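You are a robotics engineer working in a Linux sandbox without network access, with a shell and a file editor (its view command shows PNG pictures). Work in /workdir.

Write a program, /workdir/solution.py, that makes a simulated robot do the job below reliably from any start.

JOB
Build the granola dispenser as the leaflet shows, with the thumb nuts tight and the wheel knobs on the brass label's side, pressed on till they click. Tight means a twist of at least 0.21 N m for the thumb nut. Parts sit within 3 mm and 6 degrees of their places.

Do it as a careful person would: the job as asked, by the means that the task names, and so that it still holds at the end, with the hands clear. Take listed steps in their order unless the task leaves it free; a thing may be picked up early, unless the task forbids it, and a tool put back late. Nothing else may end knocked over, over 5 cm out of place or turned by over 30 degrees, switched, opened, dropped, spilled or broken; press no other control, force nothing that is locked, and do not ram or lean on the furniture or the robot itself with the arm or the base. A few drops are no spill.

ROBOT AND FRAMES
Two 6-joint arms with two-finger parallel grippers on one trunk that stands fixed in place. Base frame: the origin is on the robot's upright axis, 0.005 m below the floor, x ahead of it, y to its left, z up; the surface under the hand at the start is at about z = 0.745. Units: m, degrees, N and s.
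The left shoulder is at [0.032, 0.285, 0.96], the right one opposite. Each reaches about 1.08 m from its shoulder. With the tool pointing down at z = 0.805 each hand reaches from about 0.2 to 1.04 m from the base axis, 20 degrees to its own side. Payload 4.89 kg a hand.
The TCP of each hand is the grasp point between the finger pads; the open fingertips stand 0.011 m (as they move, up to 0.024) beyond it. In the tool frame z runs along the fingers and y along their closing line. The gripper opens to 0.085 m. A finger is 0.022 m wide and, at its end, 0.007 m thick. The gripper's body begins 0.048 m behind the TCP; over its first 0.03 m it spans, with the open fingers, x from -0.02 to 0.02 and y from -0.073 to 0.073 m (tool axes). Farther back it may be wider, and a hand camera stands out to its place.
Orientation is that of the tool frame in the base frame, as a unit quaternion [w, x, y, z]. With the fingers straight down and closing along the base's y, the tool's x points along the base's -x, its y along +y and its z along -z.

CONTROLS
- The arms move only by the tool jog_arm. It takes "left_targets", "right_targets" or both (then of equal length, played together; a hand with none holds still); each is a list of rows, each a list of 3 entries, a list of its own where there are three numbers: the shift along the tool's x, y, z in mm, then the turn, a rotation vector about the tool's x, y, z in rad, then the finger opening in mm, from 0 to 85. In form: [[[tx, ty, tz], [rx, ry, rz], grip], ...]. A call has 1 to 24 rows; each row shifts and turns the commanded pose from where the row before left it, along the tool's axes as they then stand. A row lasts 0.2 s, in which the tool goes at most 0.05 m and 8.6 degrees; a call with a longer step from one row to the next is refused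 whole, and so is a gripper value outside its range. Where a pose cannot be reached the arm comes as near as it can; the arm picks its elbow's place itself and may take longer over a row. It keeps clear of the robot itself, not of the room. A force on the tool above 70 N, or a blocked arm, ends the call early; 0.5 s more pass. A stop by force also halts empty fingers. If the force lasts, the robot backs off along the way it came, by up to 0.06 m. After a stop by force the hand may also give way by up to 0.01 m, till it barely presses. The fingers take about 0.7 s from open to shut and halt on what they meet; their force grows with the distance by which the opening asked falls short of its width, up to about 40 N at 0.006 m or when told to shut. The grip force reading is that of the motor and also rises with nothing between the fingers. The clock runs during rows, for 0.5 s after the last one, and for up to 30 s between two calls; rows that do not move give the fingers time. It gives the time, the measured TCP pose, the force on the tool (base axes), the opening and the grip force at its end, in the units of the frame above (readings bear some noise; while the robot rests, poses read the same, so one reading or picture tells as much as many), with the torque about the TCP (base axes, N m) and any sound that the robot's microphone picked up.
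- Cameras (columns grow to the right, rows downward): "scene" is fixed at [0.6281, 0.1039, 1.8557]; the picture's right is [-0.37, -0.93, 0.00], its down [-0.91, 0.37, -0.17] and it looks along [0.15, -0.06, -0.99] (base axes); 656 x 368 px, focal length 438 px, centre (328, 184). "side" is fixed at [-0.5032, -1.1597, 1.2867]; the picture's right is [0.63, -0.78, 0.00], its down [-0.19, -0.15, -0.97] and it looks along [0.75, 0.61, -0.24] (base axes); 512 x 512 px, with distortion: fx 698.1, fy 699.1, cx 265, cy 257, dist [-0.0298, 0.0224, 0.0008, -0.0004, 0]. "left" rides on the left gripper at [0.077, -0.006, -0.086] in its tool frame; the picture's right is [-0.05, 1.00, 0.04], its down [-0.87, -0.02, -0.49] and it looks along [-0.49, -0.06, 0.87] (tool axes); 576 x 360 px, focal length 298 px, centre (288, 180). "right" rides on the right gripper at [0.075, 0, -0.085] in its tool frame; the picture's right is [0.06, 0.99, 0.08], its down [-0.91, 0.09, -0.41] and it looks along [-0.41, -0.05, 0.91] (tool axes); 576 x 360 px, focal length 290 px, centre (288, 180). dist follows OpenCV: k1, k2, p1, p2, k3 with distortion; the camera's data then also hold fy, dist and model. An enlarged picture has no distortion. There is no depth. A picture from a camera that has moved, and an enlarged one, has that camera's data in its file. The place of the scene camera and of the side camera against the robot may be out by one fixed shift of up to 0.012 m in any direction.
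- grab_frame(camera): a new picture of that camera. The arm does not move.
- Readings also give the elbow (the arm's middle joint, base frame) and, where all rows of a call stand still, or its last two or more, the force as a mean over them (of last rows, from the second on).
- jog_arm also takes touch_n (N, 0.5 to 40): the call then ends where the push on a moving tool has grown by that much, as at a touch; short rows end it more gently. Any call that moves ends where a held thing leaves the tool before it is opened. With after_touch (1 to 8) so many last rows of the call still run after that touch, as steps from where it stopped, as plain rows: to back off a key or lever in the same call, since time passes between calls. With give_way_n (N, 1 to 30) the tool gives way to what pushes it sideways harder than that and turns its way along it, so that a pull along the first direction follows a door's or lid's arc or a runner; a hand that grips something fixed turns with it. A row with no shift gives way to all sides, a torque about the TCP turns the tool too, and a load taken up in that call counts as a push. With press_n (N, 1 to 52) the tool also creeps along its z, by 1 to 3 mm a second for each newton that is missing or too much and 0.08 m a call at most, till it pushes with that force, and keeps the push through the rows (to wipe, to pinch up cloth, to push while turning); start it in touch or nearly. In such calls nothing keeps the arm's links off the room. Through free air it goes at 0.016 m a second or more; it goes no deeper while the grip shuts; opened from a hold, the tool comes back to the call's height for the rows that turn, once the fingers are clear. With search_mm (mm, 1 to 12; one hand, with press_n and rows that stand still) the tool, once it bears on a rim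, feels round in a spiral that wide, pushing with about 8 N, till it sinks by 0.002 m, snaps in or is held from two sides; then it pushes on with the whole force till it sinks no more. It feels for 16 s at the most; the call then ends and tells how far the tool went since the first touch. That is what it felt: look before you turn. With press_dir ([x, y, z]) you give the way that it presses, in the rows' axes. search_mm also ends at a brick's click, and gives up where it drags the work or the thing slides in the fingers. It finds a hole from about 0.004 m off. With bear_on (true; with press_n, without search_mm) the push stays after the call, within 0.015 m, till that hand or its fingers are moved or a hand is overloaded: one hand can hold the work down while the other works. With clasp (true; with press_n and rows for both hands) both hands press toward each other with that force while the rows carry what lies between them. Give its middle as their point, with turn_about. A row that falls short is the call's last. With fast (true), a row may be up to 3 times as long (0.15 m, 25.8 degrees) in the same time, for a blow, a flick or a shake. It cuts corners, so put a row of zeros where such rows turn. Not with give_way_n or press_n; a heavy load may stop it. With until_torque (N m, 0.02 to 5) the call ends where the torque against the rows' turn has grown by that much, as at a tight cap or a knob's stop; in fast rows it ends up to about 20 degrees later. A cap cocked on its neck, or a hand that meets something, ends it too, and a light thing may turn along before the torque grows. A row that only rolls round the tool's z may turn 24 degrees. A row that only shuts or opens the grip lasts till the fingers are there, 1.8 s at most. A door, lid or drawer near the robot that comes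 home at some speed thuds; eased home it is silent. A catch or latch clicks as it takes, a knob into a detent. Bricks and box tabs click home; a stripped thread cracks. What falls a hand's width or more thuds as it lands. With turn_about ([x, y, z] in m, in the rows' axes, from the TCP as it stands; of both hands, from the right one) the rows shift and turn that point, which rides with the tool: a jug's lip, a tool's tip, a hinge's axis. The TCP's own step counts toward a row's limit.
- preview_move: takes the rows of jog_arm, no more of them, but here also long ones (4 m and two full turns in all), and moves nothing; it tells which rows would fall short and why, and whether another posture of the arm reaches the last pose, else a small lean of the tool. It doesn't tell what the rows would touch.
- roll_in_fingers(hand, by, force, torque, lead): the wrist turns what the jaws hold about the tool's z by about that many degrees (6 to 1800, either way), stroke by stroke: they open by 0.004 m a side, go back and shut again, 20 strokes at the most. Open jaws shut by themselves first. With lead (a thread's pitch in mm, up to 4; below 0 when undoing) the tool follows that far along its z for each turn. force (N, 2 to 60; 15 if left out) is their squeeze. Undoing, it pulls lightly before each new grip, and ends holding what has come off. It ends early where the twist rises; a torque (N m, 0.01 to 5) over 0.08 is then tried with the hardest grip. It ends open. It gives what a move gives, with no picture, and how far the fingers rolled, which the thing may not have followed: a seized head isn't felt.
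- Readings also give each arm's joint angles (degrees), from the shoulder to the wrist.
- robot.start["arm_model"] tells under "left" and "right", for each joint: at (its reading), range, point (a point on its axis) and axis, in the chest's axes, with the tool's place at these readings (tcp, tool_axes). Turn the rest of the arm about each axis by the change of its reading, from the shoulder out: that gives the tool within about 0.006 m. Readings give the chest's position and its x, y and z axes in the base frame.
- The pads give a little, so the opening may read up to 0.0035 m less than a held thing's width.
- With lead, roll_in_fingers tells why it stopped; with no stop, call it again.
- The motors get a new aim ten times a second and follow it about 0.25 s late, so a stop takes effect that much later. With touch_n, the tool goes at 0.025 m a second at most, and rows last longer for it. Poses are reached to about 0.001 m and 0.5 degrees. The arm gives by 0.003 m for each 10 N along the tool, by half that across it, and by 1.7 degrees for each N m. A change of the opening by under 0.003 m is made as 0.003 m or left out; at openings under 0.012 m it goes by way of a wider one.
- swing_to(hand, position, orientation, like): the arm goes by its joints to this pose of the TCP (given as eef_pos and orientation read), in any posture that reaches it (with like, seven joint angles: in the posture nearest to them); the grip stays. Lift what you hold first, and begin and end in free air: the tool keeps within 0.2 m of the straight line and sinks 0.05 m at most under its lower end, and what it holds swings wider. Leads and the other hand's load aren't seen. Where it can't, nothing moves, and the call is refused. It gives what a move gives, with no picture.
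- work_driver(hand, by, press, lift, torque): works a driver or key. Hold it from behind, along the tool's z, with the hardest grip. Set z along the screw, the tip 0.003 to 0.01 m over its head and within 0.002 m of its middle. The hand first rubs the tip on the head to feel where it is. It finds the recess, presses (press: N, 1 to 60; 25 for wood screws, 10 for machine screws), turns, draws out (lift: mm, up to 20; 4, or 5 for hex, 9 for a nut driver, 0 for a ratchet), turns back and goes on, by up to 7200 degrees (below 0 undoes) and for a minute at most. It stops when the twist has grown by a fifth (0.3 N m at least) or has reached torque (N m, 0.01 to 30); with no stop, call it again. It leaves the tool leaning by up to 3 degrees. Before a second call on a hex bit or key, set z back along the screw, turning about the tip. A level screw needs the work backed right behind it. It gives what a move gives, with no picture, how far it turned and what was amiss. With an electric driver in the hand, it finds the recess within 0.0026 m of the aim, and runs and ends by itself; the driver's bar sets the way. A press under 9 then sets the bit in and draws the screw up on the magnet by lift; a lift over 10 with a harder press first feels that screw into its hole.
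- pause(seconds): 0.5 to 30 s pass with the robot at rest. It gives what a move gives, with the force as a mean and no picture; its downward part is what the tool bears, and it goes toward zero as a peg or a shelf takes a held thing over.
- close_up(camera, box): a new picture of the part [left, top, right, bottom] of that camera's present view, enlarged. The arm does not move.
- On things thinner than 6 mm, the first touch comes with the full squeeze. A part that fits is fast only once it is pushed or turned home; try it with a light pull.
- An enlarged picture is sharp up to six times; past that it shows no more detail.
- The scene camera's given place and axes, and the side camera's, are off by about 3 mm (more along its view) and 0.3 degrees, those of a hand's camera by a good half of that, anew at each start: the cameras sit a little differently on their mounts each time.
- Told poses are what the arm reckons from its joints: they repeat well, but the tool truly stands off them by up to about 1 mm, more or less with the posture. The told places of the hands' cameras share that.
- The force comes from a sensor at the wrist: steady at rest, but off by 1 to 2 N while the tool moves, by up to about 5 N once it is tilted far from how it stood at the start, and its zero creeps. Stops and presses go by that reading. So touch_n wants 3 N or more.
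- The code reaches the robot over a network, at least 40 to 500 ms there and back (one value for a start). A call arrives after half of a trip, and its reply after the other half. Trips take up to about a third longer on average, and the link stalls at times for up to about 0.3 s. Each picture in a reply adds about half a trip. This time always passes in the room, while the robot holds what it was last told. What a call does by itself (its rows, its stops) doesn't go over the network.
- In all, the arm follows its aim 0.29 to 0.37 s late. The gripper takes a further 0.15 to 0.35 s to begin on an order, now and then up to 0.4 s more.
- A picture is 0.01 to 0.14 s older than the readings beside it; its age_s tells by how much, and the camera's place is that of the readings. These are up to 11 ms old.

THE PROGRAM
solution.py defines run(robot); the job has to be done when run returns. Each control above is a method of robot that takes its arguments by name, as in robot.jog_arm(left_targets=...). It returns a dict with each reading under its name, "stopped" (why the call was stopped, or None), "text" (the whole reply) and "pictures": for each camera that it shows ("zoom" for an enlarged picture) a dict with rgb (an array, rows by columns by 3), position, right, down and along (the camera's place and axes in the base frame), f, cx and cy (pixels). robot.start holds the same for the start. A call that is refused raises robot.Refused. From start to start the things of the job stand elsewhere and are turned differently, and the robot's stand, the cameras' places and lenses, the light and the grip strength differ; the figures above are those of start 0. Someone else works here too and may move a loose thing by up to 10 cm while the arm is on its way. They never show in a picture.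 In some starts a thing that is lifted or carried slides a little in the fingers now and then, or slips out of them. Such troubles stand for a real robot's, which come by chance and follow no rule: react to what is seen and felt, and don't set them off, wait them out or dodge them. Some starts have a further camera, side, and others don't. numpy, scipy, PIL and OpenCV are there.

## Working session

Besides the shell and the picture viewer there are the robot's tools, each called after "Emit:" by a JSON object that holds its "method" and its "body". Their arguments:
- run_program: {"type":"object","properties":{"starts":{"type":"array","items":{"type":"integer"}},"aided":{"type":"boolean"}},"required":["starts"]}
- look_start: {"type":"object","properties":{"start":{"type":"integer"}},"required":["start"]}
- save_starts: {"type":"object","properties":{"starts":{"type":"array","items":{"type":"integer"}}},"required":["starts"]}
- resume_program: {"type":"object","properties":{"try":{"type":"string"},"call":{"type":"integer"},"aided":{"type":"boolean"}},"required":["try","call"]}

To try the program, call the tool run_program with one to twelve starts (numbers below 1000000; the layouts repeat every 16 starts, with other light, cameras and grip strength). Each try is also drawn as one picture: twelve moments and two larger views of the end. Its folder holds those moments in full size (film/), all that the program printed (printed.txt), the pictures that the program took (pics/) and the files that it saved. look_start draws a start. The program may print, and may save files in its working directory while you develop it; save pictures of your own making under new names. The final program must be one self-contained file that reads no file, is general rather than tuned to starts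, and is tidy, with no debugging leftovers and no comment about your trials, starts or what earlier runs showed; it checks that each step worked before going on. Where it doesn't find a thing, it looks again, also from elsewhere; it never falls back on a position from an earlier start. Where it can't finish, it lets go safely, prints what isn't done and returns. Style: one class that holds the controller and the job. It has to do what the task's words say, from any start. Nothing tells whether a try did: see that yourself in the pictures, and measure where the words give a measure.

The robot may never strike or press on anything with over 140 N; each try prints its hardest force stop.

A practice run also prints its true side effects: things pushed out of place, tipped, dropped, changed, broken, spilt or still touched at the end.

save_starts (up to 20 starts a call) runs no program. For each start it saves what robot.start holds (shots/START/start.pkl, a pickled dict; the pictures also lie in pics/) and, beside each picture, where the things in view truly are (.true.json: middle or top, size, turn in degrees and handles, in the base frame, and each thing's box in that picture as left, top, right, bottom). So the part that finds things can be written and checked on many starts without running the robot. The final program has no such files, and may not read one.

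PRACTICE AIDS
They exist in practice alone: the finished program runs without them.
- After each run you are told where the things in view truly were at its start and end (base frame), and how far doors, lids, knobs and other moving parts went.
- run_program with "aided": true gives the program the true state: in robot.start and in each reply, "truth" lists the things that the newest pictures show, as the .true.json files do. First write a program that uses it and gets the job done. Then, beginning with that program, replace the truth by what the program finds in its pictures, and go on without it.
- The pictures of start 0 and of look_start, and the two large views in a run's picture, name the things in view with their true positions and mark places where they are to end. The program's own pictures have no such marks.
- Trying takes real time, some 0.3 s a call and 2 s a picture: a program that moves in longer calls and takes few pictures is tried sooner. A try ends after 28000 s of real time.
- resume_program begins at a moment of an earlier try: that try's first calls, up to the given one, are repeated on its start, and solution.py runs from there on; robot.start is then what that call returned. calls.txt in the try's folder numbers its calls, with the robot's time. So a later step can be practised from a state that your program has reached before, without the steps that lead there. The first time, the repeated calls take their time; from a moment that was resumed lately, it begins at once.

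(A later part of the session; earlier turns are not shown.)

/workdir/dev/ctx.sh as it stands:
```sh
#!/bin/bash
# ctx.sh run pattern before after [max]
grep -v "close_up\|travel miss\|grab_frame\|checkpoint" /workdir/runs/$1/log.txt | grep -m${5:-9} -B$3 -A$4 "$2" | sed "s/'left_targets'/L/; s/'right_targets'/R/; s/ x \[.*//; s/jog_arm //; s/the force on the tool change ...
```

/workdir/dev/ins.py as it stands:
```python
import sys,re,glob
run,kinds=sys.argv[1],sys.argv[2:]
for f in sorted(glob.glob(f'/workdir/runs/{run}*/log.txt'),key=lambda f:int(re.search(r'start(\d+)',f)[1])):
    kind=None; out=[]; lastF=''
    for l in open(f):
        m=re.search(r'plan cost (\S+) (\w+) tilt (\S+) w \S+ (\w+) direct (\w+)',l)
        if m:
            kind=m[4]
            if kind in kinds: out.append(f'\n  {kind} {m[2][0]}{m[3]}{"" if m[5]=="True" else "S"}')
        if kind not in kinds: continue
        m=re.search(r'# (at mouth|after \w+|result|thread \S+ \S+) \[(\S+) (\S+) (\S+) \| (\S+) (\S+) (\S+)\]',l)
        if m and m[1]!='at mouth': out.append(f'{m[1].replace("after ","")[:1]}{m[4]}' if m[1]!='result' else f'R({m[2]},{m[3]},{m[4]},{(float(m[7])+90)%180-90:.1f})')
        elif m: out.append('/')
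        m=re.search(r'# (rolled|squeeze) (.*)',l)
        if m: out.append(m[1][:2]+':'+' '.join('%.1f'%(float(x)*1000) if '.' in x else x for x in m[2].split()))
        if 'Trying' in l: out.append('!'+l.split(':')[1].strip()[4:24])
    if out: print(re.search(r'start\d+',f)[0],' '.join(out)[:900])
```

Emit:
{"method": "run_program", "body": {"starts": [71,72,73,82,83,84,85,86,87,88,89,90]}}

```text
start 71: the program ran to its end; ended at 1327 s after 453 calls; force stops 0; side effects: none; picture: runs/029_start71/film.png
truly, at the start (base frame, m): granola dispenser base middle [0.817, 0.15, 0.799], turned -79.0 degrees; bridge plate middle [0.654, 0.105, 0.752], turned -69.0 degrees; crumb dish middle [0.616, 0.385, 0.755], turned -31.0 degrees; granola chute middle [0.782, 0.493, 0.784], turned -138.0 degrees; portion wheel middle [0.722, 0.386, 0.766], turned -79.0 degrees; granola hopper middle [0.905, 0.315, 0.804], turned -46.0 degrees; hopper lid middle [0.733, 0.611, 0.76], turned -89.0 degrees; crumb dish middle [0.915, -0.096, 0.755], turned 155.0 degrees; granola chute middle [0.998, -0.163, 0.784], turned 51.0 degrees; portion wheel middle [0.88, -0.242, 0.766], turned -110.0 degrees; granola hopper middle [1.055, 0.011, 0.804], turned -159.0 degrees; hopper lid middle [1.013, 0.197, 0.76], turned -24.0 degrees; thumb nut middle [0.803, 0.383, 0.755], turned 105.0 degrees; wheel knob middle [0.817, -0.26, 0.759], turned 179.0 degrees; thumb nut middle [0.587, 0.46, 0.755], turned -120.0 degrees; wheel knob middle [0.797, -0.084, 0.759], turned 73.0 degrees
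truly, at the end (base frame, m): granola dispenser base middle [0.817, 0.151, 0.799], turned -79.0 degrees; bridge plate middle [0.816, 0.151, 0.833], turned -79.0 degrees; crumb dish middle [0.826, 0.103, 0.77], turned -79.0 degrees; granola chute middle [0.826, 0.104, 0.853], turned -79.0 degrees; portion wheel middle [0.799, 0.198, 0.862], turned -79.0 degrees; granola hopper middle [0.827, 0.103, 0.934], turned -79.0 degrees; hopper lid middle [0.826, 0.103, 0.997], turned -79.0 degrees; crumb dish middle [0.808, 0.198, 0.77], turned 101.0 degrees; granola chute middle [0.806, 0.199, 0.853], turned 101.0 degrees; portion wheel middle [0.819, 0.102, 0.862], turned -79.0 degrees; granola hopper middle [0.807, 0.199, 0.934], turned 101.0 degrees; hopper lid middle [0.807, 0.198, 0.997], turned -79.0 degrees; thumb nut middle [0.794, 0.269, 0.845], turned -45.0 degrees; wheel knob middle [0.767, 0.192, 0.862], turned 101.0 degrees; thumb nut middle [0.84, 0.032, 0.845], turned -152.0 degrees; wheel knob middle [0.786, 0.096, 0.862], turned -79.0 degrees
The dispenser is built.

start 72: the program ran to its end; ended at 1511 s after 559 calls; force stops 0; side effects: none; picture: runs/029_start72/film.png
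truly, at the start (base frame, m): granola dispenser base middle [0.834, 0.053, 0.796], turned -72.0 degrees; bridge plate middle [0.651, -0.156, 0.75], turned 71.0 degrees; crumb dish middle [0.69, 0.339, 0.753], turned 80.0 degrees; granola chute middle [0.955, 0.206, 0.781], turned -135.0 degrees; portion wheel middle [0.825, 0.339, 0.763], turned -106.0 degrees; granola hopper middle [0.786, 0.23, 0.801], turned -159.0 degrees; hopper lid middle [0.772, -0.3, 0.758], turned 4.0 degrees; crumb dish middle [0.634, -0.379, 0.753], turned 48.0 degrees; granola chute middle [0.865, -0.278, 0.781], turned -83.0 degrees; portion wheel middle [0.639, 0.097, 0.763], turned -77.0 degrees; granola hopper middle [0.967, -0.109, 0.801], turned 1.0 degrees; hopper lid middle [0.771, -0.175, 0.758], turned -118.0 degrees; thumb nut middle [0.914, 0.343, 0.752], turned -37.0 degrees; wheel knob middle [0.924, -0.42, 0.757], turned -121.0 degrees; thumb nut middle [0.679, 0.255, 0.752], turned 18.0 degrees; wheel knob middle [0.975, -0.29, 0.757], turned -143.0 degrees
truly, at the end (base frame, m): granola dispenser base middle [0.833, 0.053, 0.796], turned -77.0 degrees; bridge plate middle [0.834, 0.053, 0.829], turned 102.0 degrees; crumb dish middle [0.845, 0.006, 0.768], turned -77.0 degrees; granola chute middle [0.844, 0.007, 0.848], turned -78.0 degrees; portion wheel middle [0.816, 0.099, 0.857], turned -79.0 degrees; granola hopper middle [0.845, 0.006, 0.928], turned 102.0 degrees; hopper lid middle [0.824, 0.1, 0.989], turned 102.0 degrees; crumb dish middle [0.823, 0.1, 0.768], turned -77.0 degrees; granola chute middle [0.824, 0.1, 0.848], turned -78.0 degrees; portion wheel middle [0.838, 0.005, 0.857], turned -78.0 degrees; granola hopper middle [0.824, 0.1, 0.928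], turned 102.0 degrees; hopper lid middle [0.845, 0.006, 0.989], turned -78.0 degrees; thumb nut middle [0.86, -0.062, 0.84], turned -78.0 degrees; wheel knob middle [0.806, -0.002, 0.857], turned -78.0 degrees; thumb nut middle [0.808, 0.168, 0.84], turned -19.0 degrees; wheel knob middle [0.784, 0.093, 0.857], turned -79.0 degrees
Trying again: the nut slipped out of the fingers.
Trying again: the hopper slipped out of the fingers.
The dispenser is built.

start 73: the program ran to its end; ended at 1264 s after 432 calls; force stops 0; side effects: none; picture: runs/029_start73/film.png
truly, at the start (base frame, m): granola dispenser base middle [0.956, 0.328, 0.783], turned -168.0 degrees; bridge plate middle [0.68, 0.185, 0.735], turned -78.0 degrees; crumb dish middle [0.827, 0.765, 0.738], turned -143.0 degrees; granola chute middle [0.923, 0.641, 0.768], turned -57.0 degrees; portion wheel middle [1.007, 0.074, 0.749], turned -83.0 degrees; granola hopper middle [0.939, 0.531, 0.788], turned -57.0 degrees; hopper lid middle [0.881, 0.01, 0.743], turned -135.0 degrees; crumb dish middle [0.964, -0.183, 0.738], turned -174.0 degrees; granola chute middle [0.75, -0.165, 0.768], turned 64.0 degrees; portion wheel middle [0.662, 0.51, 0.749], turned 107.0 degrees; granola hopper middle [0.838, 0.137, 0.788], turned 89.0 degrees; hopper lid middle [0.813, 0.584, 0.743], turned 154.0 degrees; thumb nut middle [0.775, 0.435, 0.738], turned 6.0 degrees; wheel knob middle [0.84, 0.462, 0.742], turned -28.0 degrees; thumb nut middle [0.83, -0.232, 0.738], turned 145.0 degrees; wheel knob middle [0.794, -0.064, 0.742], turned -147.0 degrees
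truly, at the end (base frame, m): granola dispenser base middle [0.809, 0.328, 0.783], turned -167.0 degrees; bridge plate middle [0.808, 0.328, 0.818], turned 13.0 degrees; crumb dish middle [0.858, 0.339, 0.754], turned -167.0 degrees; granola chute middle [0.759, 0.317, 0.839], turned 13.0 degrees; portion wheel middle [0.757, 0.324, 0.848], turned -167.0 degrees; granola hopper middle [0.759, 0.316, 0.923], turned 13.0 degrees; hopper lid middle [0.857, 0.339, 0.987], turned -167.0 degrees; crumb dish middle [0.759, 0.316, 0.754], turned -167.0 degrees; granola chute middle [0.858, 0.339, 0.839], turned 13.0 degrees; portion wheel middle [0.856, 0.347, 0.848], turned -167.0 degrees; granola hopper middle [0.857, 0.338, 0.923], turned -167.0 degrees; hopper lid middle [0.759, 0.316, 0.987], turned 13.0 degrees; thumb nut middle [0.93, 0.356, 0.83], turned 23.0 degrees; wheel knob middle [0.749, 0.358, 0.848], turned 13.0 degrees; thumb nut middle [0.687, 0.3, 0.83], turned -136.0 degrees; wheel knob middle [0.849, 0.38, 0.848], turned 13.0 degrees
The dispenser is built.

start 82: the program ran to its end; ended at 1869 s after 710 calls; force stops 0; side effects: none; picture: runs/029_start82/film.png
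truly, at the start (base frame, m): granola dispenser base middle [0.904, 0.167, 0.795], turned 76.0 degrees; bridge plate middle [0.667, 0.039, 0.748], turned -62.0 degrees; crumb dish middle [0.615, 0.279, 0.751], turned 0.0 degrees; granola chute middle [0.849, 0.525, 0.78], turned 74.0 degrees; portion wheel middle [0.725, 0.597, 0.762], turned -152.0 degrees; granola hopper middle [0.586, 0.504, 0.8], turned 112.0 degrees; hopper lid middle [0.993, -0.148, 0.756], turned 4.0 degrees; crumb dish middle [0.807, -0.031, 0.751], turned 106.0 degrees; granola chute middle [0.716, -0.328, 0.78], turned -118.0 degrees; portion wheel middle [0.75, -0.173, 0.762], turned -95.0 degrees; granola hopper middle [0.891, -0.337, 0.8], turned 109.0 degrees; hopper lid middle [0.708, 0.465, 0.756], turned -1.0 degrees; thumb nut middle [0.914, -0.048, 0.751], turned 29.0 degrees; wheel knob middle [0.663, 0.403, 0.755], turned 154.0 degrees; thumb nut middle [0.678, -0.251, 0.751], turned 20.0 degrees; wheel knob middle [0.743, 0.14, 0.755], turned 38.0 degrees
truly, at the end (base frame, m): granola dispenser base middle [0.786, 0.224, 0.795], turned 142.0 degrees; bridge plate middle [0.785, 0.224, 0.829], turned 142.0 degrees; crumb dish middle [0.747, 0.253, 0.767], turned 142.0 degrees; granola chute middle [0.747, 0.254, 0.85], turned 142.0 degrees; portion wheel middle [0.751, 0.26, 0.859], turned 141.0 degrees; granola hopper middle [0.746, 0.254, 0.932], turned -38.0 degrees; hopper lid middle [0.823, 0.192, 0.995], turned 142.0 degrees; crumb dish middle [0.824, 0.192, 0.767], turned -38.0 degrees; granola chute middle [0.824, 0.193, 0.85], turned -38.0 degrees; portion wheel middle [0.829, 0.198, 0.859], turned 142.0 degrees; granola hopper middle [0.823, 0.192, 0.932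], turned 142.0 degrees; hopper lid middle [0.746, 0.254, 0.995], turned -38.0 degrees; thumb nut middle [0.881, 0.148, 0.841], turned -66.0 degrees; wheel knob middle [0.772, 0.286, 0.859], turned 141.0 degrees; thumb nut middle [0.69, 0.299, 0.841], turned -27.0 degrees; wheel knob middle [0.849, 0.224, 0.859], turned -38.0 degrees
Trying again: the bridge couldn't be measured.
Trying again: the bridge couldn't be measured.
Trying again: the nut slipped out of the fingers.
Trying again: the hopper slipped out of the fingers.
The dispenser is built.

start 83: the program ran to its end; ended at 1111 s after 520 calls; force stops 0; side effects: none; picture: runs/029_start83/film.png
truly, at the start (base frame, m): granola dispenser base middle [0.941, -0.336, 0.786], turned 0.0 degrees; bridge plate middle [0.721, -0.189, 0.738], turned -100.0 degrees; crumb dish middle [0.742, 0.03, 0.741], turned -24.0 degrees; granola chute middle [0.964, -0.19, 0.771], turned -5.0 degrees; portion wheel middle [0.917, 0.089, 0.752], turned -128.0 degrees; granola hopper middle [0.919, -0.087, 0.792], turned -159.0 degrees; hopper lid middle [0.907, 0.225, 0.747], turned -25.0 degrees; crumb dish middle [0.635, -0.518, 0.741], turned -147.0 degrees; granola chute middle [0.586, -0.637, 0.771], turned 87.0 degrees; portion wheel middle [0.72, -0.617, 0.752], turned -72.0 degrees; granola hopper middle [0.935, -0.629, 0.792], turned -68.0 degrees; hopper lid middle [0.785, -0.508, 0.747], turned 18.0 degrees; thumb nut middle [0.818, 0.024, 0.741], turned -55.0 degrees; wheel knob middle [0.727, -0.675, 0.745], turned -124.0 degrees; thumb nut middle [0.934, -0.762, 0.741], turned 49.0 degrees; wheel knob middle [0.825, -0.058, 0.745], turned -71.0 degrees
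truly, at the end (base frame, m): granola dispenser base middle [0.941, -0.336, 0.786], turned 0.0 degrees; bridge plate middle [0.687, -0.141, 0.738], turned -100.0 degrees; crumb dish middle [0.991, -0.335, 0.757], turned 0.0 degrees; granola chute middle [0.964, -0.19, 0.771], turned -5.0 degrees; portion wheel middle [0.917, 0.089, 0.752], turned -128.0 degrees; granola hopper middle [0.919, -0.087, 0.792], turned -159.0 degrees; hopper lid middle [0.907, 0.225, 0.747], turned -25.0 degrees; crumb dish middle [0.889, -0.334, 0.757], turned 180.0 degrees; granola chute middle [0.586, -0.637, 0.771], turned 87.0 degrees; portion wheel middle [0.72, -0.617, 0.752], turned -72.0 degrees; granola hopper middle [0.935, -0.629, 0.792], turned -68.0 degrees; hopper lid middle [0.785, -0.508, 0.747], turned 18.0 degrees; thumb nut middle [0.818, 0.024, 0.741], turned -55.0 degrees; wheel knob middle [0.727, -0.675, 0.745], turned -124.0 degrees; thumb nut middle [0.934, -0.762, 0.741], turned 49.0 degrees; wheel knob middle [0.825, -0.058, 0.745], turned -71.0 degrees
Trying again: the bridge doesn't go in.
Trying again: the fingers missed the bridge.
Trying again: the bridge doesn't go in.
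Trying again: the bridge doesn't sit well in the fingers.
Trying again: the bridge doesn't sit well in the fingers.
Trying again: the bridge doesn't go in.
Trying again: the bridge doesn't sit well in the fingers.
Not done: bridge, drawing the base near, first nut, second nut, making ready for the chutes, first chute, second chute, first wheel, second wheel, first knob, second knob, making ready for the hoppers, first hopper, second hopper, first lid, second lid.

start 84: the program ran to its end; ended at 1528 s after 519 calls; force stops 0; side effects: none; picture: runs/029_start84/film.png
truly, at the start (base frame, m): granola dispenser base middle [0.849, -0.152, 0.787], turned -91.0 degrees; bridge plate middle [0.701, -0.1, 0.741], turned -98.0 degrees; crumb dish middle [0.75, 0.097, 0.744], turned -6.0 degrees; granola chute middle [0.999, 0.194, 0.773], turned -7.0 degrees; portion wheel middle [0.77, 0.21, 0.754], turned -98.0 degrees; granola hopper middle [1.033, -0.188, 0.793], turned -5.0 degrees; hopper lid middle [0.868, 0.098, 0.749], turned -29.0 degrees; crumb dish middle [0.689, -0.353, 0.744], turned -54.0 degrees; granola chute middle [0.926, -0.536, 0.773], turned -177.0 degrees; portion wheel middle [0.803, -0.468, 0.754], turned -73.0 degrees; granola hopper middle [0.945, -0.36, 0.793], turned 145.0 degrees; hopper lid middle [0.785, -0.369, 0.749], turned -105.0 degrees; thumb nut middle [0.686, 0.168, 0.743], turned -135.0 degrees; wheel knob middle [0.616, -0.395, 0.747], turned -108.0 degrees; thumb nut middle [0.89, 0.265, 0.743], turned 155.0 degrees; wheel knob middle [0.754, -0.521, 0.747], turned -159.0 degrees
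truly, at the end (base frame, m): granola dispenser base middle [0.849, -0.152, 0.787], turned -91.0 degrees; bridge plate middle [0.85, -0.152, 0.822], turned -91.0 degrees; crumb dish middle [0.848, -0.201, 0.759], turned 89.0 degrees; granola chute middle [0.849, -0.201, 0.842], turned -91.0 degrees; portion wheel middle [0.844, -0.104, 0.851], turned -91.0 degrees; granola hopper middle [0.851, -0.104, 0.924], turned 89.0 degrees; hopper lid middle [0.85, -0.201, 0.987], turned 89.0 degrees; crumb dish middle [0.85, -0.103, 0.759], turned 89.0 degrees; granola chute middle [0.851, -0.104, 0.842], turned -91.0 degrees; portion wheel middle [0.842, -0.201, 0.851], turned -91.0 degrees; granola hopper middle [0.85, -0.201, 0.924], turned -91.0 degrees; hopper lid middle [0.852, -0.103, 0.987], turned -91.0 degrees; thumb nut middle [0.851, -0.03, 0.834], turned 41.0 degrees; wheel knob middle [0.81, -0.103, 0.851], turned -91.0 degrees; thumb nut middle [0.847, -0.273, 0.834], turned -60.0 degrees; wheel knob middle [0.809, -0.2, 0.851], turned -91.0 degrees
Trying again: the dish slipped out of the fingers.
Trying again: the chute slipped out of the fingers.
Trying again: the wheel lies the other way round.
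The dispenser is built.

start 85: the program ran to its end; ended at 1339 s after 483 calls; force stops 0; side effects: none; picture: runs/029_start85/film.png
truly, at the start (base frame, m): granola dispenser base middle [0.84, 0.025, 0.786], turned -64.0 degrees; bridge plate middle [0.667, 0.006, 0.738], turned -84.0 degrees; crumb dish middle [0.776, 0.292, 0.741], turned -3.0 degrees; granola chute middle [0.684, 0.207, 0.77], turned 75.0 degrees; portion wheel middle [0.7, 0.529, 0.752], turned 131.0 degrees; granola hopper middle [0.909, 0.28, 0.791], turned 122.0 degrees; hopper lid middle [0.652, 0.372, 0.746], turned 131.0 degrees; crumb dish middle [0.98, -0.229, 0.741], turned 97.0 degrees; granola chute middle [1.036, -0.351, 0.77], turned 160.0 degrees; portion wheel middle [0.813, -0.305, 0.752], turned -85.0 degrees; granola hopper middle [0.982, 0.064, 0.791], turned 49.0 degrees; hopper lid middle [0.802, -0.22, 0.746], turned -75.0 degrees; thumb nut middle [0.586, 0.292, 0.74], turned 110.0 degrees; wheel knob middle [0.659, -0.298, 0.745], turned -88.0 degrees; thumb nut middle [0.583, 0.226, 0.74], turned -51.0 degrees; wheel knob middle [0.739, -0.424, 0.745], turned 169.0 degrees
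truly, at the end (base frame, m): granola dispenser base middle [0.814, 0.012, 0.786], turned -64.0 degrees; bridge plate middle [0.814, 0.012, 0.821], turned -64.0 degrees; crumb dish middle [0.837, -0.032, 0.757], turned -64.0 degrees; granola chute middle [0.836, -0.033, 0.841], turned 116.0 degrees; portion wheel middle [0.786, 0.053, 0.851], turned -63.0 degrees; granola hopper middle [0.837, -0.033, 0.925], turned 116.0 degrees; hopper lid middle [0.836, -0.033, 0.989], turned 116.0 degrees; crumb dish middle [0.793, 0.057, 0.757], turned -64.0 degrees; granola chute middle [0.792, 0.057, 0.841], turned -64.0 degrees; portion wheel middle [0.83, -0.037, 0.851], turned -64.0 degrees; granola hopper middle [0.793, 0.056, 0.925], turned -64.0 degrees; hopper lid middle [0.793, 0.056, 0.989], turned -64.0 degrees; thumb nut middle [0.87, -0.099, 0.833], turned 66.0 degrees; wheel knob middle [0.799, -0.052, 0.851], turned 116.0 degrees; thumb nut middle [0.76, 0.124, 0.833], turned -83.0 degrees; wheel knob middle [0.755, 0.038, 0.851], turned -63.0 degrees
Trying again: the fingers missed the chute.
The dispenser is built.

start 86: the program ran to its end; ended at 1505 s after 468 calls; force stops 0; side effects: none; picture: runs/029_start86/film.png
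truly, at the start (base frame, m): granola dispenser base middle [0.924, 0.031, 0.801], turned 176.0 degrees; bridge plate middle [0.68, 0.022, 0.755], turned -103.0 degrees; crumb dish middle [0.767, 0.47, 0.758], turned 63.0 degrees; granola chute middle [0.634, 0.418, 0.786], turned -124.0 degrees; portion wheel middle [0.74, 0.339, 0.768], turned -109.0 degrees; granola hopper middle [0.892, 0.251, 0.807], turned 10.0 degrees; hopper lid middle [0.757, 0.245, 0.763], turned -150.0 degrees; crumb dish middle [0.695, -0.312, 0.758], turned 31.0 degrees; granola chute middle [0.844, -0.438, 0.786], turned 81.0 degrees; portion wheel middle [0.787, -0.266, 0.768], turned -93.0 degrees; granola hopper middle [1.055, -0.187, 0.807], turned -64.0 degrees; hopper lid middle [0.914, -0.183, 0.763], turned -165.0 degrees; thumb nut middle [0.675, 0.505, 0.757], turned -177.0 degrees; wheel knob middle [0.66, -0.207, 0.761], turned 106.0 degrees; thumb nut middle [0.923, 0.408, 0.757], turned -61.0 degrees; wheel knob middle [0.642, -0.524, 0.761], turned 46.0 degrees
truly, at the end (base frame, m): granola dispenser base middle [0.748, 0.103, 0.801], turned 176.0 degrees; bridge plate middle [0.748, 0.103, 0.835], turned 176.0 degrees; crumb dish middle [0.797, 0.098, 0.773], turned -4.0 degrees; granola chute middle [0.797, 0.1, 0.855], turned 176.0 degrees; portion wheel middle [0.7, 0.114, 0.865], turned 176.0 degrees; granola hopper middle [0.797, 0.099, 0.937], turned -3.0 degrees; hopper lid middle [0.699, 0.107, 1.0], turned 176.0 degrees; crumb dish middle [0.699, 0.105, 0.773], turned -4.0 degrees; granola chute middle [0.699, 0.107, 0.855], turned 176.0 degrees; portion wheel middle [0.798, 0.107, 0.865], turned 176.0 degrees; granola hopper middle [0.699, 0.106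, 0.937], turned -4.0 degrees; hopper lid middle [0.797, 0.099, 1.0], turned 177.0 degrees; thumb nut middle [0.869, 0.093, 0.847], turned 2.0 degrees; wheel knob middle [0.8, 0.14, 0.865], turned 176.0 degrees; thumb nut middle [0.628, 0.111, 0.847], turned 119.0 degrees; wheel knob middle [0.703, 0.147, 0.865], turned -4.0 degrees
Trying again: the fingers missed the bridge.
The dispenser is built.

start 87: the program ran to its end; ended at 1595 s after 530 calls; force stops 0; side effects: none; picture: runs/029_start87/film.png
truly, at the start (base frame, m): granola dispenser base middle [0.817, 0.15, 0.799], turned -79.0 degrees; bridge plate middle [0.654, 0.105, 0.752], turned -69.0 degrees; crumb dish middle [0.616, 0.385, 0.755], turned -31.0 degrees; granola chute middle [0.782, 0.493, 0.784], turned -138.0 degrees; portion wheel middle [0.722, 0.386, 0.766], turned -79.0 degrees; granola hopper middle [0.905, 0.315, 0.804], turned -46.0 degrees; hopper lid middle [0.733, 0.611, 0.76], turned -89.0 degrees; crumb dish middle [0.915, -0.096, 0.755], turned 155.0 degrees; granola chute middle [0.998, -0.163, 0.784], turned 51.0 degrees; portion wheel middle [0.88, -0.242, 0.766], turned -110.0 degrees; granola hopper middle [1.055, 0.011, 0.804], turned -159.0 degrees; hopper lid middle [1.013, 0.197, 0.76], turned -24.0 degrees; thumb nut middle [0.803, 0.383, 0.755], turned 105.0 degrees; wheel knob middle [0.817, -0.26, 0.759], turned 179.0 degrees; thumb nut middle [0.587, 0.46, 0.755], turned -120.0 degrees; wheel knob middle [0.797, -0.084, 0.759], turned 73.0 degrees
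truly, at the end (base frame, m): granola dispenser base middle [0.817, 0.15, 0.799], turned -79.0 degrees; bridge plate middle [0.818, 0.151, 0.833], turned -79.0 degrees; crumb dish middle [0.827, 0.103, 0.77], turned -78.0 degrees; granola chute middle [0.827, 0.103, 0.853], turned -79.0 degrees; portion wheel middle [0.802, 0.198, 0.862], turned -79.0 degrees; granola hopper middle [0.828, 0.103, 0.934], turned 101.0 degrees; hopper lid middle [0.827, 0.104, 0.997], turned -79.0 degrees; crumb dish middle [0.808, 0.199, 0.77], turned 101.0 degrees; granola chute middle [0.809, 0.199, 0.853], turned 101.0 degrees; portion wheel middle [0.82, 0.102, 0.862], turned -80.0 degrees; granola hopper middle [0.809, 0.199, 0.934], turned 101.0 degrees; hopper lid middle [0.809, 0.2, 0.997], turned -79.0 degrees; thumb nut middle [0.795, 0.269, 0.845], turned 93.0 degrees; wheel knob middle [0.769, 0.192, 0.862], turned 101.0 degrees; thumb nut middle [0.841, 0.032, 0.845], turned -153.0 degrees; wheel knob middle [0.788, 0.096, 0.862], turned -80.0 degrees
Trying again: the fingers missed the bridge.
Trying again: the wheel lies the other way round.
Trying again: the hopper slipped out of the fingers.
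The dispenser is built.

start 88: the program ran to its end; ended at 1311 s after 474 calls; force stops 0; side effects: none; picture: runs/029_start88/film.png
truly, at the start (base frame, m): granola dispenser base middle [0.834, 0.053, 0.796], turned -72.0 degrees; bridge plate middle [0.651, -0.156, 0.75], turned 71.0 degrees; crumb dish middle [0.69, 0.339, 0.753], turned 80.0 degrees; granola chute middle [0.955, 0.206, 0.781], turned -135.0 degrees; portion wheel middle [0.825, 0.339, 0.763], turned -106.0 degrees; granola hopper middle [0.786, 0.23, 0.801], turned -159.0 degrees; hopper lid middle [0.772, -0.3, 0.758], turned 4.0 degrees; crumb dish middle [0.634, -0.379, 0.753], turned 48.0 degrees; granola chute middle [0.865, -0.278, 0.781], turned -83.0 degrees; portion wheel middle [0.639, 0.097, 0.763], turned -77.0 degrees; granola hopper middle [0.967, -0.109, 0.801], turned 1.0 degrees; hopper lid middle [0.771, -0.175, 0.758], turned -118.0 degrees; thumb nut middle [0.914, 0.343, 0.752], turned -37.0 degrees; wheel knob middle [0.924, -0.42, 0.757], turned -121.0 degrees; thumb nut middle [0.679, 0.255, 0.752], turned 18.0 degrees; wheel knob middle [0.975, -0.29, 0.757], turned -143.0 degrees
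truly, at the end (base frame, m): granola dispenser base middle [0.833, 0.053, 0.796], turned -77.0 degrees; bridge plate middle [0.833, 0.054, 0.829], turned 102.0 degrees; crumb dish middle [0.844, 0.007, 0.768], turned -77.0 degrees; granola chute middle [0.844, 0.008, 0.848], turned -78.0 degrees; portion wheel middle [0.816, 0.1, 0.857], turned -78.0 degrees; granola hopper middle [0.844, 0.007, 0.928], turned 102.0 degrees; hopper lid middle [0.823, 0.101, 0.989], turned 102.0 degrees; crumb dish middle [0.823, 0.1, 0.768], turned -77.0 degrees; granola chute middle [0.823, 0.101, 0.848], turned -78.0 degrees; portion wheel middle [0.837, 0.006, 0.857], turned -77.0 degrees; granola hopper middle [0.824, 0.101, 0.928], turned -78.0 degrees; hopper lid middle [0.844, 0.007, 0.989], turned -78.0 degrees; thumb nut middle [0.859, -0.062, 0.84], turned -71.0 degrees; wheel knob middle [0.805, -0.001, 0.857], turned -78.0 degrees; thumb nut middle [0.808, 0.168, 0.84], turned -31.0 degrees; wheel knob middle [0.784, 0.093, 0.857], turned -78.0 degrees
The dispenser is built.

start 89: the program ran to its end; ended at 1358 s after 472 calls; force stops 0; side effects: none; picture: runs/029_start89/film.png
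truly, at the start (base frame, m): granola dispenser base middle [0.956, 0.328, 0.783], turned -168.0 degrees; bridge plate middle [0.68, 0.185, 0.735], turned -78.0 degrees; crumb dish middle [0.827, 0.765, 0.738], turned -143.0 degrees; granola chute middle [0.923, 0.641, 0.768], turned -57.0 degrees; portion wheel middle [1.007, 0.074, 0.749], turned -83.0 degrees; granola hopper middle [0.939, 0.53, 0.788], turned -57.0 degrees; hopper lid middle [0.881, 0.01, 0.743], turned -135.0 degrees; crumb dish middle [0.964, -0.183, 0.738], turned -174.0 degrees; granola chute middle [0.75, -0.165, 0.768], turned 64.0 degrees; portion wheel middle [0.662, 0.51, 0.749], turned 107.0 degrees; granola hopper middle [0.838, 0.137, 0.788], turned 89.0 degrees; hopper lid middle [0.813, 0.584, 0.743], turned 154.0 degrees; thumb nut middle [0.775, 0.435, 0.738], turned 6.0 degrees; wheel knob middle [0.84, 0.462, 0.742], turned -28.0 degrees; thumb nut middle [0.83, -0.232, 0.738], turned 145.0 degrees; wheel knob middle [0.794, -0.064, 0.742], turned -147.0 degrees
truly, at the end (base frame, m): granola dispenser base middle [0.812, 0.342, 0.783], turned -167.0 degrees; bridge plate middle [0.811, 0.342, 0.818], turned 13.0 degrees; crumb dish middle [0.861, 0.351, 0.754], turned -167.0 degrees; granola chute middle [0.762, 0.331, 0.839], turned 13.0 degrees; portion wheel middle [0.761, 0.338, 0.848], turned -167.0 degrees; granola hopper middle [0.762, 0.331, 0.923], turned 13.0 degrees; hopper lid middle [0.86, 0.354, 0.987], turned -167.0 degrees; crumb dish middle [0.762, 0.329, 0.754], turned -167.0 degrees; granola chute middle [0.861, 0.353, 0.839], turned 13.0 degrees; portion wheel middle [0.859, 0.36, 0.848], turned -167.0 degrees; granola hopper middle [0.861, 0.353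, 0.923], turned -167.0 degrees; hopper lid middle [0.763, 0.331, 0.987], turned 13.0 degrees; thumb nut middle [0.933, 0.368, 0.83], turned -65.0 degrees; wheel knob middle [0.753, 0.372, 0.848], turned 13.0 degrees; thumb nut middle [0.691, 0.314, 0.83], turned -134.0 degrees; wheel knob middle [0.852, 0.394, 0.848], turned 13.0 degrees
The dispenser is built.

start 90: the program ran to its end; ended at 940 s after 308 calls; force stops 0; side effects: none; picture: runs/029_start90/film.png
truly, at the start (base frame, m): granola dispenser base middle [0.825, 0.025, 0.785], turned -100.0 degrees; bridge plate middle [0.661, 0.004, 0.739], turned -75.0 degrees; crumb dish middle [0.68, 0.233, 0.742], turned -85.0 degrees; granola chute middle [0.947, 0.197, 0.77], turned 153.0 degrees; portion wheel middle [0.945, -0.197, 0.752], turned 66.0 degrees; granola hopper middle [0.855, 0.375, 0.79], turned 167.0 degrees; hopper lid middle [0.642, 0.362, 0.747], turned 11.0 degrees; crumb dish middle [0.744, -0.186, 0.742], turned -88.0 degrees; granola chute middle [1.082, -0.308, 0.77], turned 63.0 degrees; portion wheel middle [0.824, -0.324, 0.752], turned -69.0 degrees; granola hopper middle [1.066, -0.146, 0.79], turned 153.0 degrees; hopper lid middle [0.977, 0.0, 0.747], turned -75.0 degrees; thumb nut middle [0.72, 0.467, 0.741], turned 51.0 degrees; wheel knob middle [0.773, 0.325, 0.745], turned 43.0 degrees; thumb nut middle [0.74, -0.35, 0.741], turned 145.0 degrees; wheel knob middle [0.804, -0.389, 0.745], turned -67.0 degrees
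truly, at the end (base frame, m): granola dispenser base middle [0.825, 0.025, 0.785], turned -100.0 degrees; bridge plate middle [0.825, 0.025, 0.818], turned -100.0 degrees; crumb dish middle [0.834, 0.073, 0.757], turned -100.0 degrees; granola chute middle [0.835, 0.073, 0.838], turned 80.0 degrees; portion wheel middle [0.945, -0.197, 0.752], turned 66.0 degrees; granola hopper middle [0.855, 0.375, 0.79], turned 167.0 degrees; hopper lid middle [0.642, 0.362, 0.747], turned 11.0 degrees; crumb dish middle [0.817, -0.022, 0.757], turned -100.0 degrees; granola chute middle [1.154, -0.326, 0.755], turned 116.0 degrees; portion wheel middle [0.824, -0.324, 0.752], turned -69.0 degrees; granola hopper middle [1.066, -0.146, 0.79], turned 153.0 degrees; hopper lid middle [0.977, 0.0, 0.747], turned -75.0 degrees; thumb nut middle [0.847, 0.142, 0.83], turned -153.0 degrees; wheel knob middle [0.773, 0.325, 0.745], turned 43.0 degrees; thumb nut middle [0.804, -0.092, 0.83], turned -17.0 degrees; wheel knob middle [0.804, -0.389, 0.745], turned -67.0 degrees
Trying again: the chute slipped out of the fingers.
Trying again: no arm can bring a chute to its place.
Trying again: no arm can bring a chute to its place.
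Trying again: no arm can bring a chute to its place.
Not done: second chute, first wheel, second wheel, first knob, second knob, making ready for the hoppers, first hopper, second hopper, first lid, second lid.
```

```bash
cd /workdir && python3 dev/ins.py 029 bridge | tr '\n' ' ' | sed 's/start/\nstart/g' | cut -c1-700; echo; grep "in hand change\|scene error\|lens" runs/029_start83/log.txt | cut -c1-100;  grep "fit bridge\|scene error" runs/029_start82/log.txt | head -5; W=150 dev/ctx.sh 029_start82 "be measured" 5 0 1; W=170 dev/ctx.sh 029_start90 "slipped" 3 0 1; grep "plan cost\|examined" runs/029_start90/log.txt | tail -5;  ls runs/029_start83/f_*bridge* | head -12
```

```text
start71    bridge l0 / d5.4 p5.0 s-0.1 R(-0.6,-0.2,0.0,0.0) 
start72    bridge l0 / d0.1 R(0.9,-0.1,0.0,0.2) 
start73    bridge l-10 / d20.6 p5.6 s0.4 R(0.4,-1.2,0.7,0.2) 
start82    bridge l10 / d1.1 R(-0.2,-0.3,0.4,-0.1) 
start83    bridge r-10 / d23.4 p23.2 s16.9 / d23.7 p23.5 s5.8 !bridge doesn't go in    bridge r-10 !fingers missed the b    bridge r-10 / d23.7 p23.6 s5.8 / d22.1 p22.0 s8.7 !bridge doesn't go in    bridge r-10 / d21.5 p20.3 s5.5 !bridge doesn't sit w    bridge r-10 / d24.0 p24.0 s11.2 !bridge doesn't sit w    bridge r-10 / d23.9 p23.9 s10.6 / d25.6 p24.3 s14.6 !bridge doesn't go in    bridge r-10 / d23.8 p23.6 s10.5 !bridge doesn't sit w    bridge r-10 / d23.5 p23.6 s10.8 / d27.2 p27.1 s4.0 
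start84    bridge r0 / d4.7 p0.0 R(0.7,-0.2,-0.0,-0.1) 
start85    bridge l0 / d10.1 p10.0 s0.3 R(0.3,-0.1,0.2,-0.3) 
start86    bridge r-30 !fingers missed the b    bridge r-30 / d5.6 p5.6 s5.8 / d-0.2 R(-0.2,0.2,0.1,-0.1) 
start87    bridge l0 !fingers missed the b    bridge l0 / d0.4 R(-0.0,0.2,0.2,0.2) 
start88    bridge l0 / d9.4 p9.4 s-0.1 R(-0.6,-0.1,0.0,0.0) 
start89    bridge l-10 / d0.5 R(-0.6,-0.1,0.4,0.1) 
start90    bridge l0 / d0.0 R(0.6,0.3,-0.2,0.3) 

   # lens [-3.1 -1.9 2.5 | -0.00 -0.00 -0.00]
   # lens [-0.1 -0.2 -1.8 | -0.00 -0.00 -0.00]
   # scene error [-1.3 2.7 -4.4 | 0.00 0.00 0.00] 0.9938430601658174 0.7329728252255825
   # in hand change [-1.2 0.1 -0.4 | -0.36 0.32 0.02]
   # in hand change [0.6 -0.1 0.1 | -0.02 0.02 0.30]
   # in hand change [1.3 0.0 0.8 | 0.02 0.14 -0.02]
   # in hand change [-0.0 -0.0 -0.4 | 0.06 -1.38 0.11]
   # in hand change [0.3 -0.0 0.4 | 0.01 0.04 -0.03]
   # in hand change [-0.2 0.0 1.4 | -0.01 -0.20 -0.10]
   # in hand change [0.1 0.1 0.9 | -0.07 -0.10 0.01]
   # in hand change [0.5 0.1 0.8 | 0.04 -0.08 0.33]
   # in hand change [0.6 0.2 -0.4 | -0.00 0.22 0.06]
   # in hand change [0.6 0.1 0.7 | 0.09 -0.13 0.44]
   # in hand change [1.2 0.1 -0.5 | 0.01 0.37 0.10]
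   # in hand change [-0.2 -0.2 -2.1 | -0.00 0.27 0.25]
   # in hand change [0.8 0.1 0.1 | -0.03 0.20 -0.09]
   # in hand change [0.6 0.2 0.6 | -0.07 0.17 0.29]
   # in hand change [0.1 0.0 0.1 | -0.02 0.20 0.06]
   # in hand change [-0.6 0.0 -3.6 | -0.10 -0.06 -0.16]
   # fit bridge [27] share 0.86 [667.1 39.7 747.3 | -0.00 0.01 117.54]
   # fit bridge [58] share 0.85 [666.8 39.5 746.8 | -0.00 0.01 117.61]
   # fit bridge [89] share 0.86 [666.9 39.3 746.8 | -0.00 0.01 117.56]
   # scene error [11.6 5.8 -3.6 | 0.00 0.00 0.00] 0.964428555971617 0.7435478773775532
   # fit bridge [178] share 0.74 [667.0 39.3 743.6 | 0.00 -0.01 -62.36]
26 {L: 3, touch_n: 12} 49.7 l [0.7046, 0.0449, 1.0242] F[0.2, -0.3, 0.5] w0.0851 g0.0 
28 {L: 5} 52.1 l [0.7318, 0.0226, 0.8998] F[0.7, -0.3, 0.8] w0.0851 g0.1 
29 {L: 4, touch_n: 12} 54.5 l [0.7322, 0.0228, 0.8748] F[0.6, -1.0, 1.0] w0.0851 g0.0 
31 {L: 10, touch_n: 12} 61.4 l [0.6262, 0.0878, 0.8993] F[-1.1, -0.8, -0.5] w0.0851 g0.1 
   # fit bridge [27] share 0.86 [667.1 39.7 747.3 | -0.00 0.01 117.54]
   # Trying again: the bridge couldnt be measured.
200 {R: 2} 708.3 r [1.0772, -0.3049, 0.8065] F[-1.4, -1.1, 0.9] w0.0512 g38.3 
   # width 0.0512 0.05104566598191585
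201 {R: 16} 711.3 r [1.0434, -0.2514, 0.9545] F[-1.2, -1.3, 0.5] w0.04 g0.1 heard: thud | stopped in row 8: the held thing left the tool
   # Trying again: the chute slipped out of the fingers.
   # plan cost 5.27 right tilt -45 w 0.051 chute direct True
   # examined chute 656 3 [1122.7 -342.4 754.6 | 89.17 0.08 115.43]
   # examined chute 663 3 [1122.2 -342.4 754.9 | 89.22 0.11 115.44]
   # examined chute 639 3 [1122.8 -342.2 754.9 | 89.76 0.38 115.10]
   # examined chute 623 3 [1122.2 -342.6 755.3 | 89.79 0.28 115.34]
runs/029_start83/f_0027_003_bridge.jpg
runs/029_start83/f_0095_017_bridge.jpg
runs/029_start83/f_0098_018_bridge.jpg
runs/029_start83/f_0103_020_bridge.jpg
runs/029_start83/f_0103_021_bridge.jpg
runs/029_start83/f_0115_023_bridge.jpg
runs/029_start83/f_0115_024_bridge.jpg
runs/029_start83/f_0159_025_bridge.jpg
runs/029_start83/f_0192_026_bridge.jpg
runs/029_start83/f_0195_027_bridge.jpg
runs/029_start83/f_0200_029_bridge.jpg
runs/029_start83/f_0200_030_bridge.jpg
```

```bash
cd /workdir && wc -l src/*.py && ls dev && cat dev/mk.sh && cat src/00_head.py
```

```text
  183 src/00_head.py
   88 src/03_arm.py
  101 src/05_shapes.py
  208 src/10_motion.py
  229 src/15_look.py
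   87 src/20_fit.py
  239 src/25_survey.py
  165 src/30_plan.py
  392 src/40_job.py
 1692 total
c1.py
ctx.sh
dims.py
dims2.py
drop.py
dz.py
ed.py
ex.py
ex2.py
fing.py
full.py
g.py
g1.py
g2.py
g3.py
g4.py
g5.py
g6.py
geo.py
harness.py
hts.py
ih.py
ins.py
j1.py
k2.py
kall.sh
kin.py
lg.sh
lib0.py
mk.sh
mont.py
off.py
ortho.py
p1.py
p2.py
p3.py
p4.py
r.py
reach.py
ri.py
sab.py
shares.py
sizes.py
sp.py
sp2.py
su.py
su2.py
t.py
tr.py
tri.py
#!/bin/bash
# usage: mk.sh script.py [checkpoint]
cd /workdir; cat src/*.py dev/harness.py > solution.py
if [ -n "$2" ]; then echo "STATE='$(cat $2)'" >> solution.py; else echo "STATE=None" >> solution.py; fi
cat $1 >> solution.py; python3 -m py_compile solution.py
"""Builds the granola dispenser with two arms.

The scene camera finds the parts roughly. The hand cameras, calibrated on the bridge plate, fit
each part's edges to get its exact pose: on the table, in the fingers and once it is in its place.
Poses are 4 x 4 matrices in the base frame; lengths are in metres, except in the drawings (mm).
"""
import itertools
from types import SimpleNamespace

import cv2
import numpy as np
from scipy.spatial import ConvexHull
from scipy.spatial.distance import cdist
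from scipy.spatial.transform import Rotation

MM = 0.001
HANDS = ("left", "right")
SIDE = {"left": 1.0, "right": -1.0}
UP = np.array([0.0, 0.0, 1.0])


# ---------------------------------------------------------------------------------- geometry

def shift(x=0.0, y=0.0, z=0.0):
    pose = np.eye(4)
    pose[:3, 3] = x, y, z
    return pose


def turn(axis, degrees):
    i, j = {"x": (1, 2), "y": (2, 0), "z": (0, 1)}[axis]
    pose = np.eye(4)
    pose[i, i] = pose[j, j] = np.cos(np.radians(degrees))
    pose[j, i] = np.sin(np.radians(degrees))
    pose[i, j] = -pose[j, i]
    return pose


def nudge(six):
    """The pose made of a shift and a rotation vector."""
    pose = shift(*six[:3])
    pose[:3, :3] = cv2.Rodrigues(np.array(six[3:6], float))[0]
    return pose


def inv(pose):
    return np.linalg.inv(pose)


def carry(pose, points):
    return points @ pose[:3, :3].T + pose[:3, 3]


def unit(vectors):
    return vectors / (np.linalg.norm(vectors, axis=-1, keepdims=True) + 1e-12)


def wrap(degrees, period=360.0):
    return (degrees + period / 2) % period - period / 2


def heading(vector):
    return np.degrees(np.arctan2(vector[1], vector[0]))


def angle_between(a, b):
    return np.degrees(np.arccos(np.clip(unit(a) @ unit(b), -1, 1)))


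def rotvec(pose):
    return Rotation.from_matrix(pose[:3, :3]).as_rotvec()


def gap(a, b):
    """How far two poses lie apart, in metres and in degrees."""
    return np.linalg.norm(a[:3, 3] - b[:3, 3]), np.degrees(np.linalg.norm(rotvec(inv(a) @ b)))


def best_of(fits):
    """Of results that each end with their merit, the one with the most."""
    return max(fits, key=lambda fit: fit[-1])


# ------------------------------------------------------------------------------------ solids
# A shape is a list of boxes and rods; one marked "cut" is taken out of those before it.

def box(length, width, bottom, top, x=0.0, y=0.0, cut=False, frame=np.eye(4), rod=False, seen=True):
    pose = frame @ shift(x * MM, y * MM, (bottom + top) / 2 * MM)
    half = np.array([length, width, top - bottom]) / 2 * MM
    return SimpleNamespace(pose=pose, back=inv(pose), half=half, cut=cut, rod=rod, seen=seen)


def rod(diameter, bottom, top, **more):
    return box(diameter, diameter, bottom, top, rod=True, **more)


def beyond(solid, points):
    """How far points lie beyond each pair of a solid's faces; all below zero means inside."""
    local = np.abs(carry(solid.back, points))
    if solid.rod:
        return np.stack([np.hypot(local[..., 0], local[..., 1]), local[..., 2]], -1) - solid.half[1:]
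    return local - solid.half


def inside(shape, points):
    filled = np.zeros(points.shape[:-1], bool)
    for solid in shape:
        filled[beyond(solid, points).max(-1) < 0] = not solid.cut
    return filled


def distance_to(shape, points):
    """Distance of points from a shape, with its hollows counted as filled."""
    nearest = np.full(points.shape[:-1], np.inf)
    for solid in shape:
        if not solid.cut:
            over = beyond(solid, points)
            nearest = np.minimum(nearest, np.linalg.norm(np.maximum(over, 0), axis=-1) + np.minimum(over.max(-1), 0))
    return nearest


def hides(shape, points, eye):
    """Which points the shape hides from the eye."""
    spans = []
    for solid in shape:
        start = carry(solid.back, points)
        way = unit(carry(solid.back, eye) - start) + 1e-9
        ends = np.stack([(-solid.half - start) / way, (solid.half - start) / way])
        enter, leave = ends.min(0).max(1), ends.max(0).min(1)
        if solid.rod:
            a = (way[:, :2] ** 2).sum(1)
            b = (way[:, :2] * start[:, :2]).sum(1)
            root = np.sqrt(np.maximum(b * b - a * ((start[:, :2] ** 2).sum(1) - solid.half[0] ** 2), 0))
            enter, leave = np.maximum(enter, (-b - root) / a), np.minimum(leave, (-b + root) / a)
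        spans.append((enter, leave))
    probes = np.maximum(np.concatenate(spans), 0) + 0.4 * MM
    filled = np.zeros(probes.shape, bool)
    for solid, (enter, leave) in zip(shape, spans):
        filled[(probes > enter) & (probes < leave)] = not solid.cut
    return (filled & (probes < np.linalg.norm(eye - points, axis=1))).any(0)


def creases(shape, spacing):
    """Points along a shape's edges, and the edges' directions there."""
    rows = []
    for solid in (solid for solid in shape if solid.seen):
        local = []
        if solid.rod:
            count = max(24, int(2 * np.pi * solid.half[0] / spacing))
            for angle, end in itertools.product(np.arange(count) * 2 * np.pi / count, (-1, 1)):
                out = np.array([np.cos(angle), np.sin(angle), 0])
                local.append(((out + end * UP) * solid.half, np.cross(UP, out), out))
        else:
            for axis, a, b in itertools.product(range(3), (-1, 1), (-1, 1)):
                along, first, second = np.roll(np.eye(3), -axis, 0)
                count = int(2 * solid.half[axis] / spacing)
                for part in (np.arange(count) + 0.5) / max(count, 1) * 2 - 1:
                    local.append(((part * along + a * first + b * second) * solid.half, along, first))
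        placed = np.array(local) @ solid.pose[:3, :3].T
        placed[:, 0] += solid.pose[:3, 3]
        rows.append(placed)
    points, along, first = np.concatenate(rows).transpose(1, 0, 2)
    second = np.cross(along, first)
    around = sum(inside(shape, points + 0.1 * MM * (a * first + b * second)).astype(int)
                 for a, b in itertools.product((-1, 1), repeat=2))
    return points[around % 2 == 1], along[around % 2 == 1]


def flanks(shape, eye, spacing):
    """Points along the outlines of a shape's rods as the eye sees them, and their directions."""
    points, along = [np.zeros((0, 3))], [np.zeros((0, 3))]
    for solid in shape:
        local = carry(solid.back, eye)
        if solid.rod and solid.seen and not solid.cut and np.hypot(*local[:2]) > 3 * solid.half[0]:
            heights = np.arange(spacing / 2 - solid.half[2], solid.half[2], spacing)
            for side in (-1, 1):
                angle = np.arctan2(local[1], local[0]) + side * np.arccos(solid.half[0] / np.hypot(*local[:2]))
                rim = solid.half[0] * np.array([np.cos(angle), np.sin(angle), 0])
                points.append(carry(solid.pose, rim + heights[:, None] * UP))
                along.append(np.tile(solid.pose[:3, 2], (len(heights), 1)))
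    return np.concatenate(points), np.concatenate(along)
```

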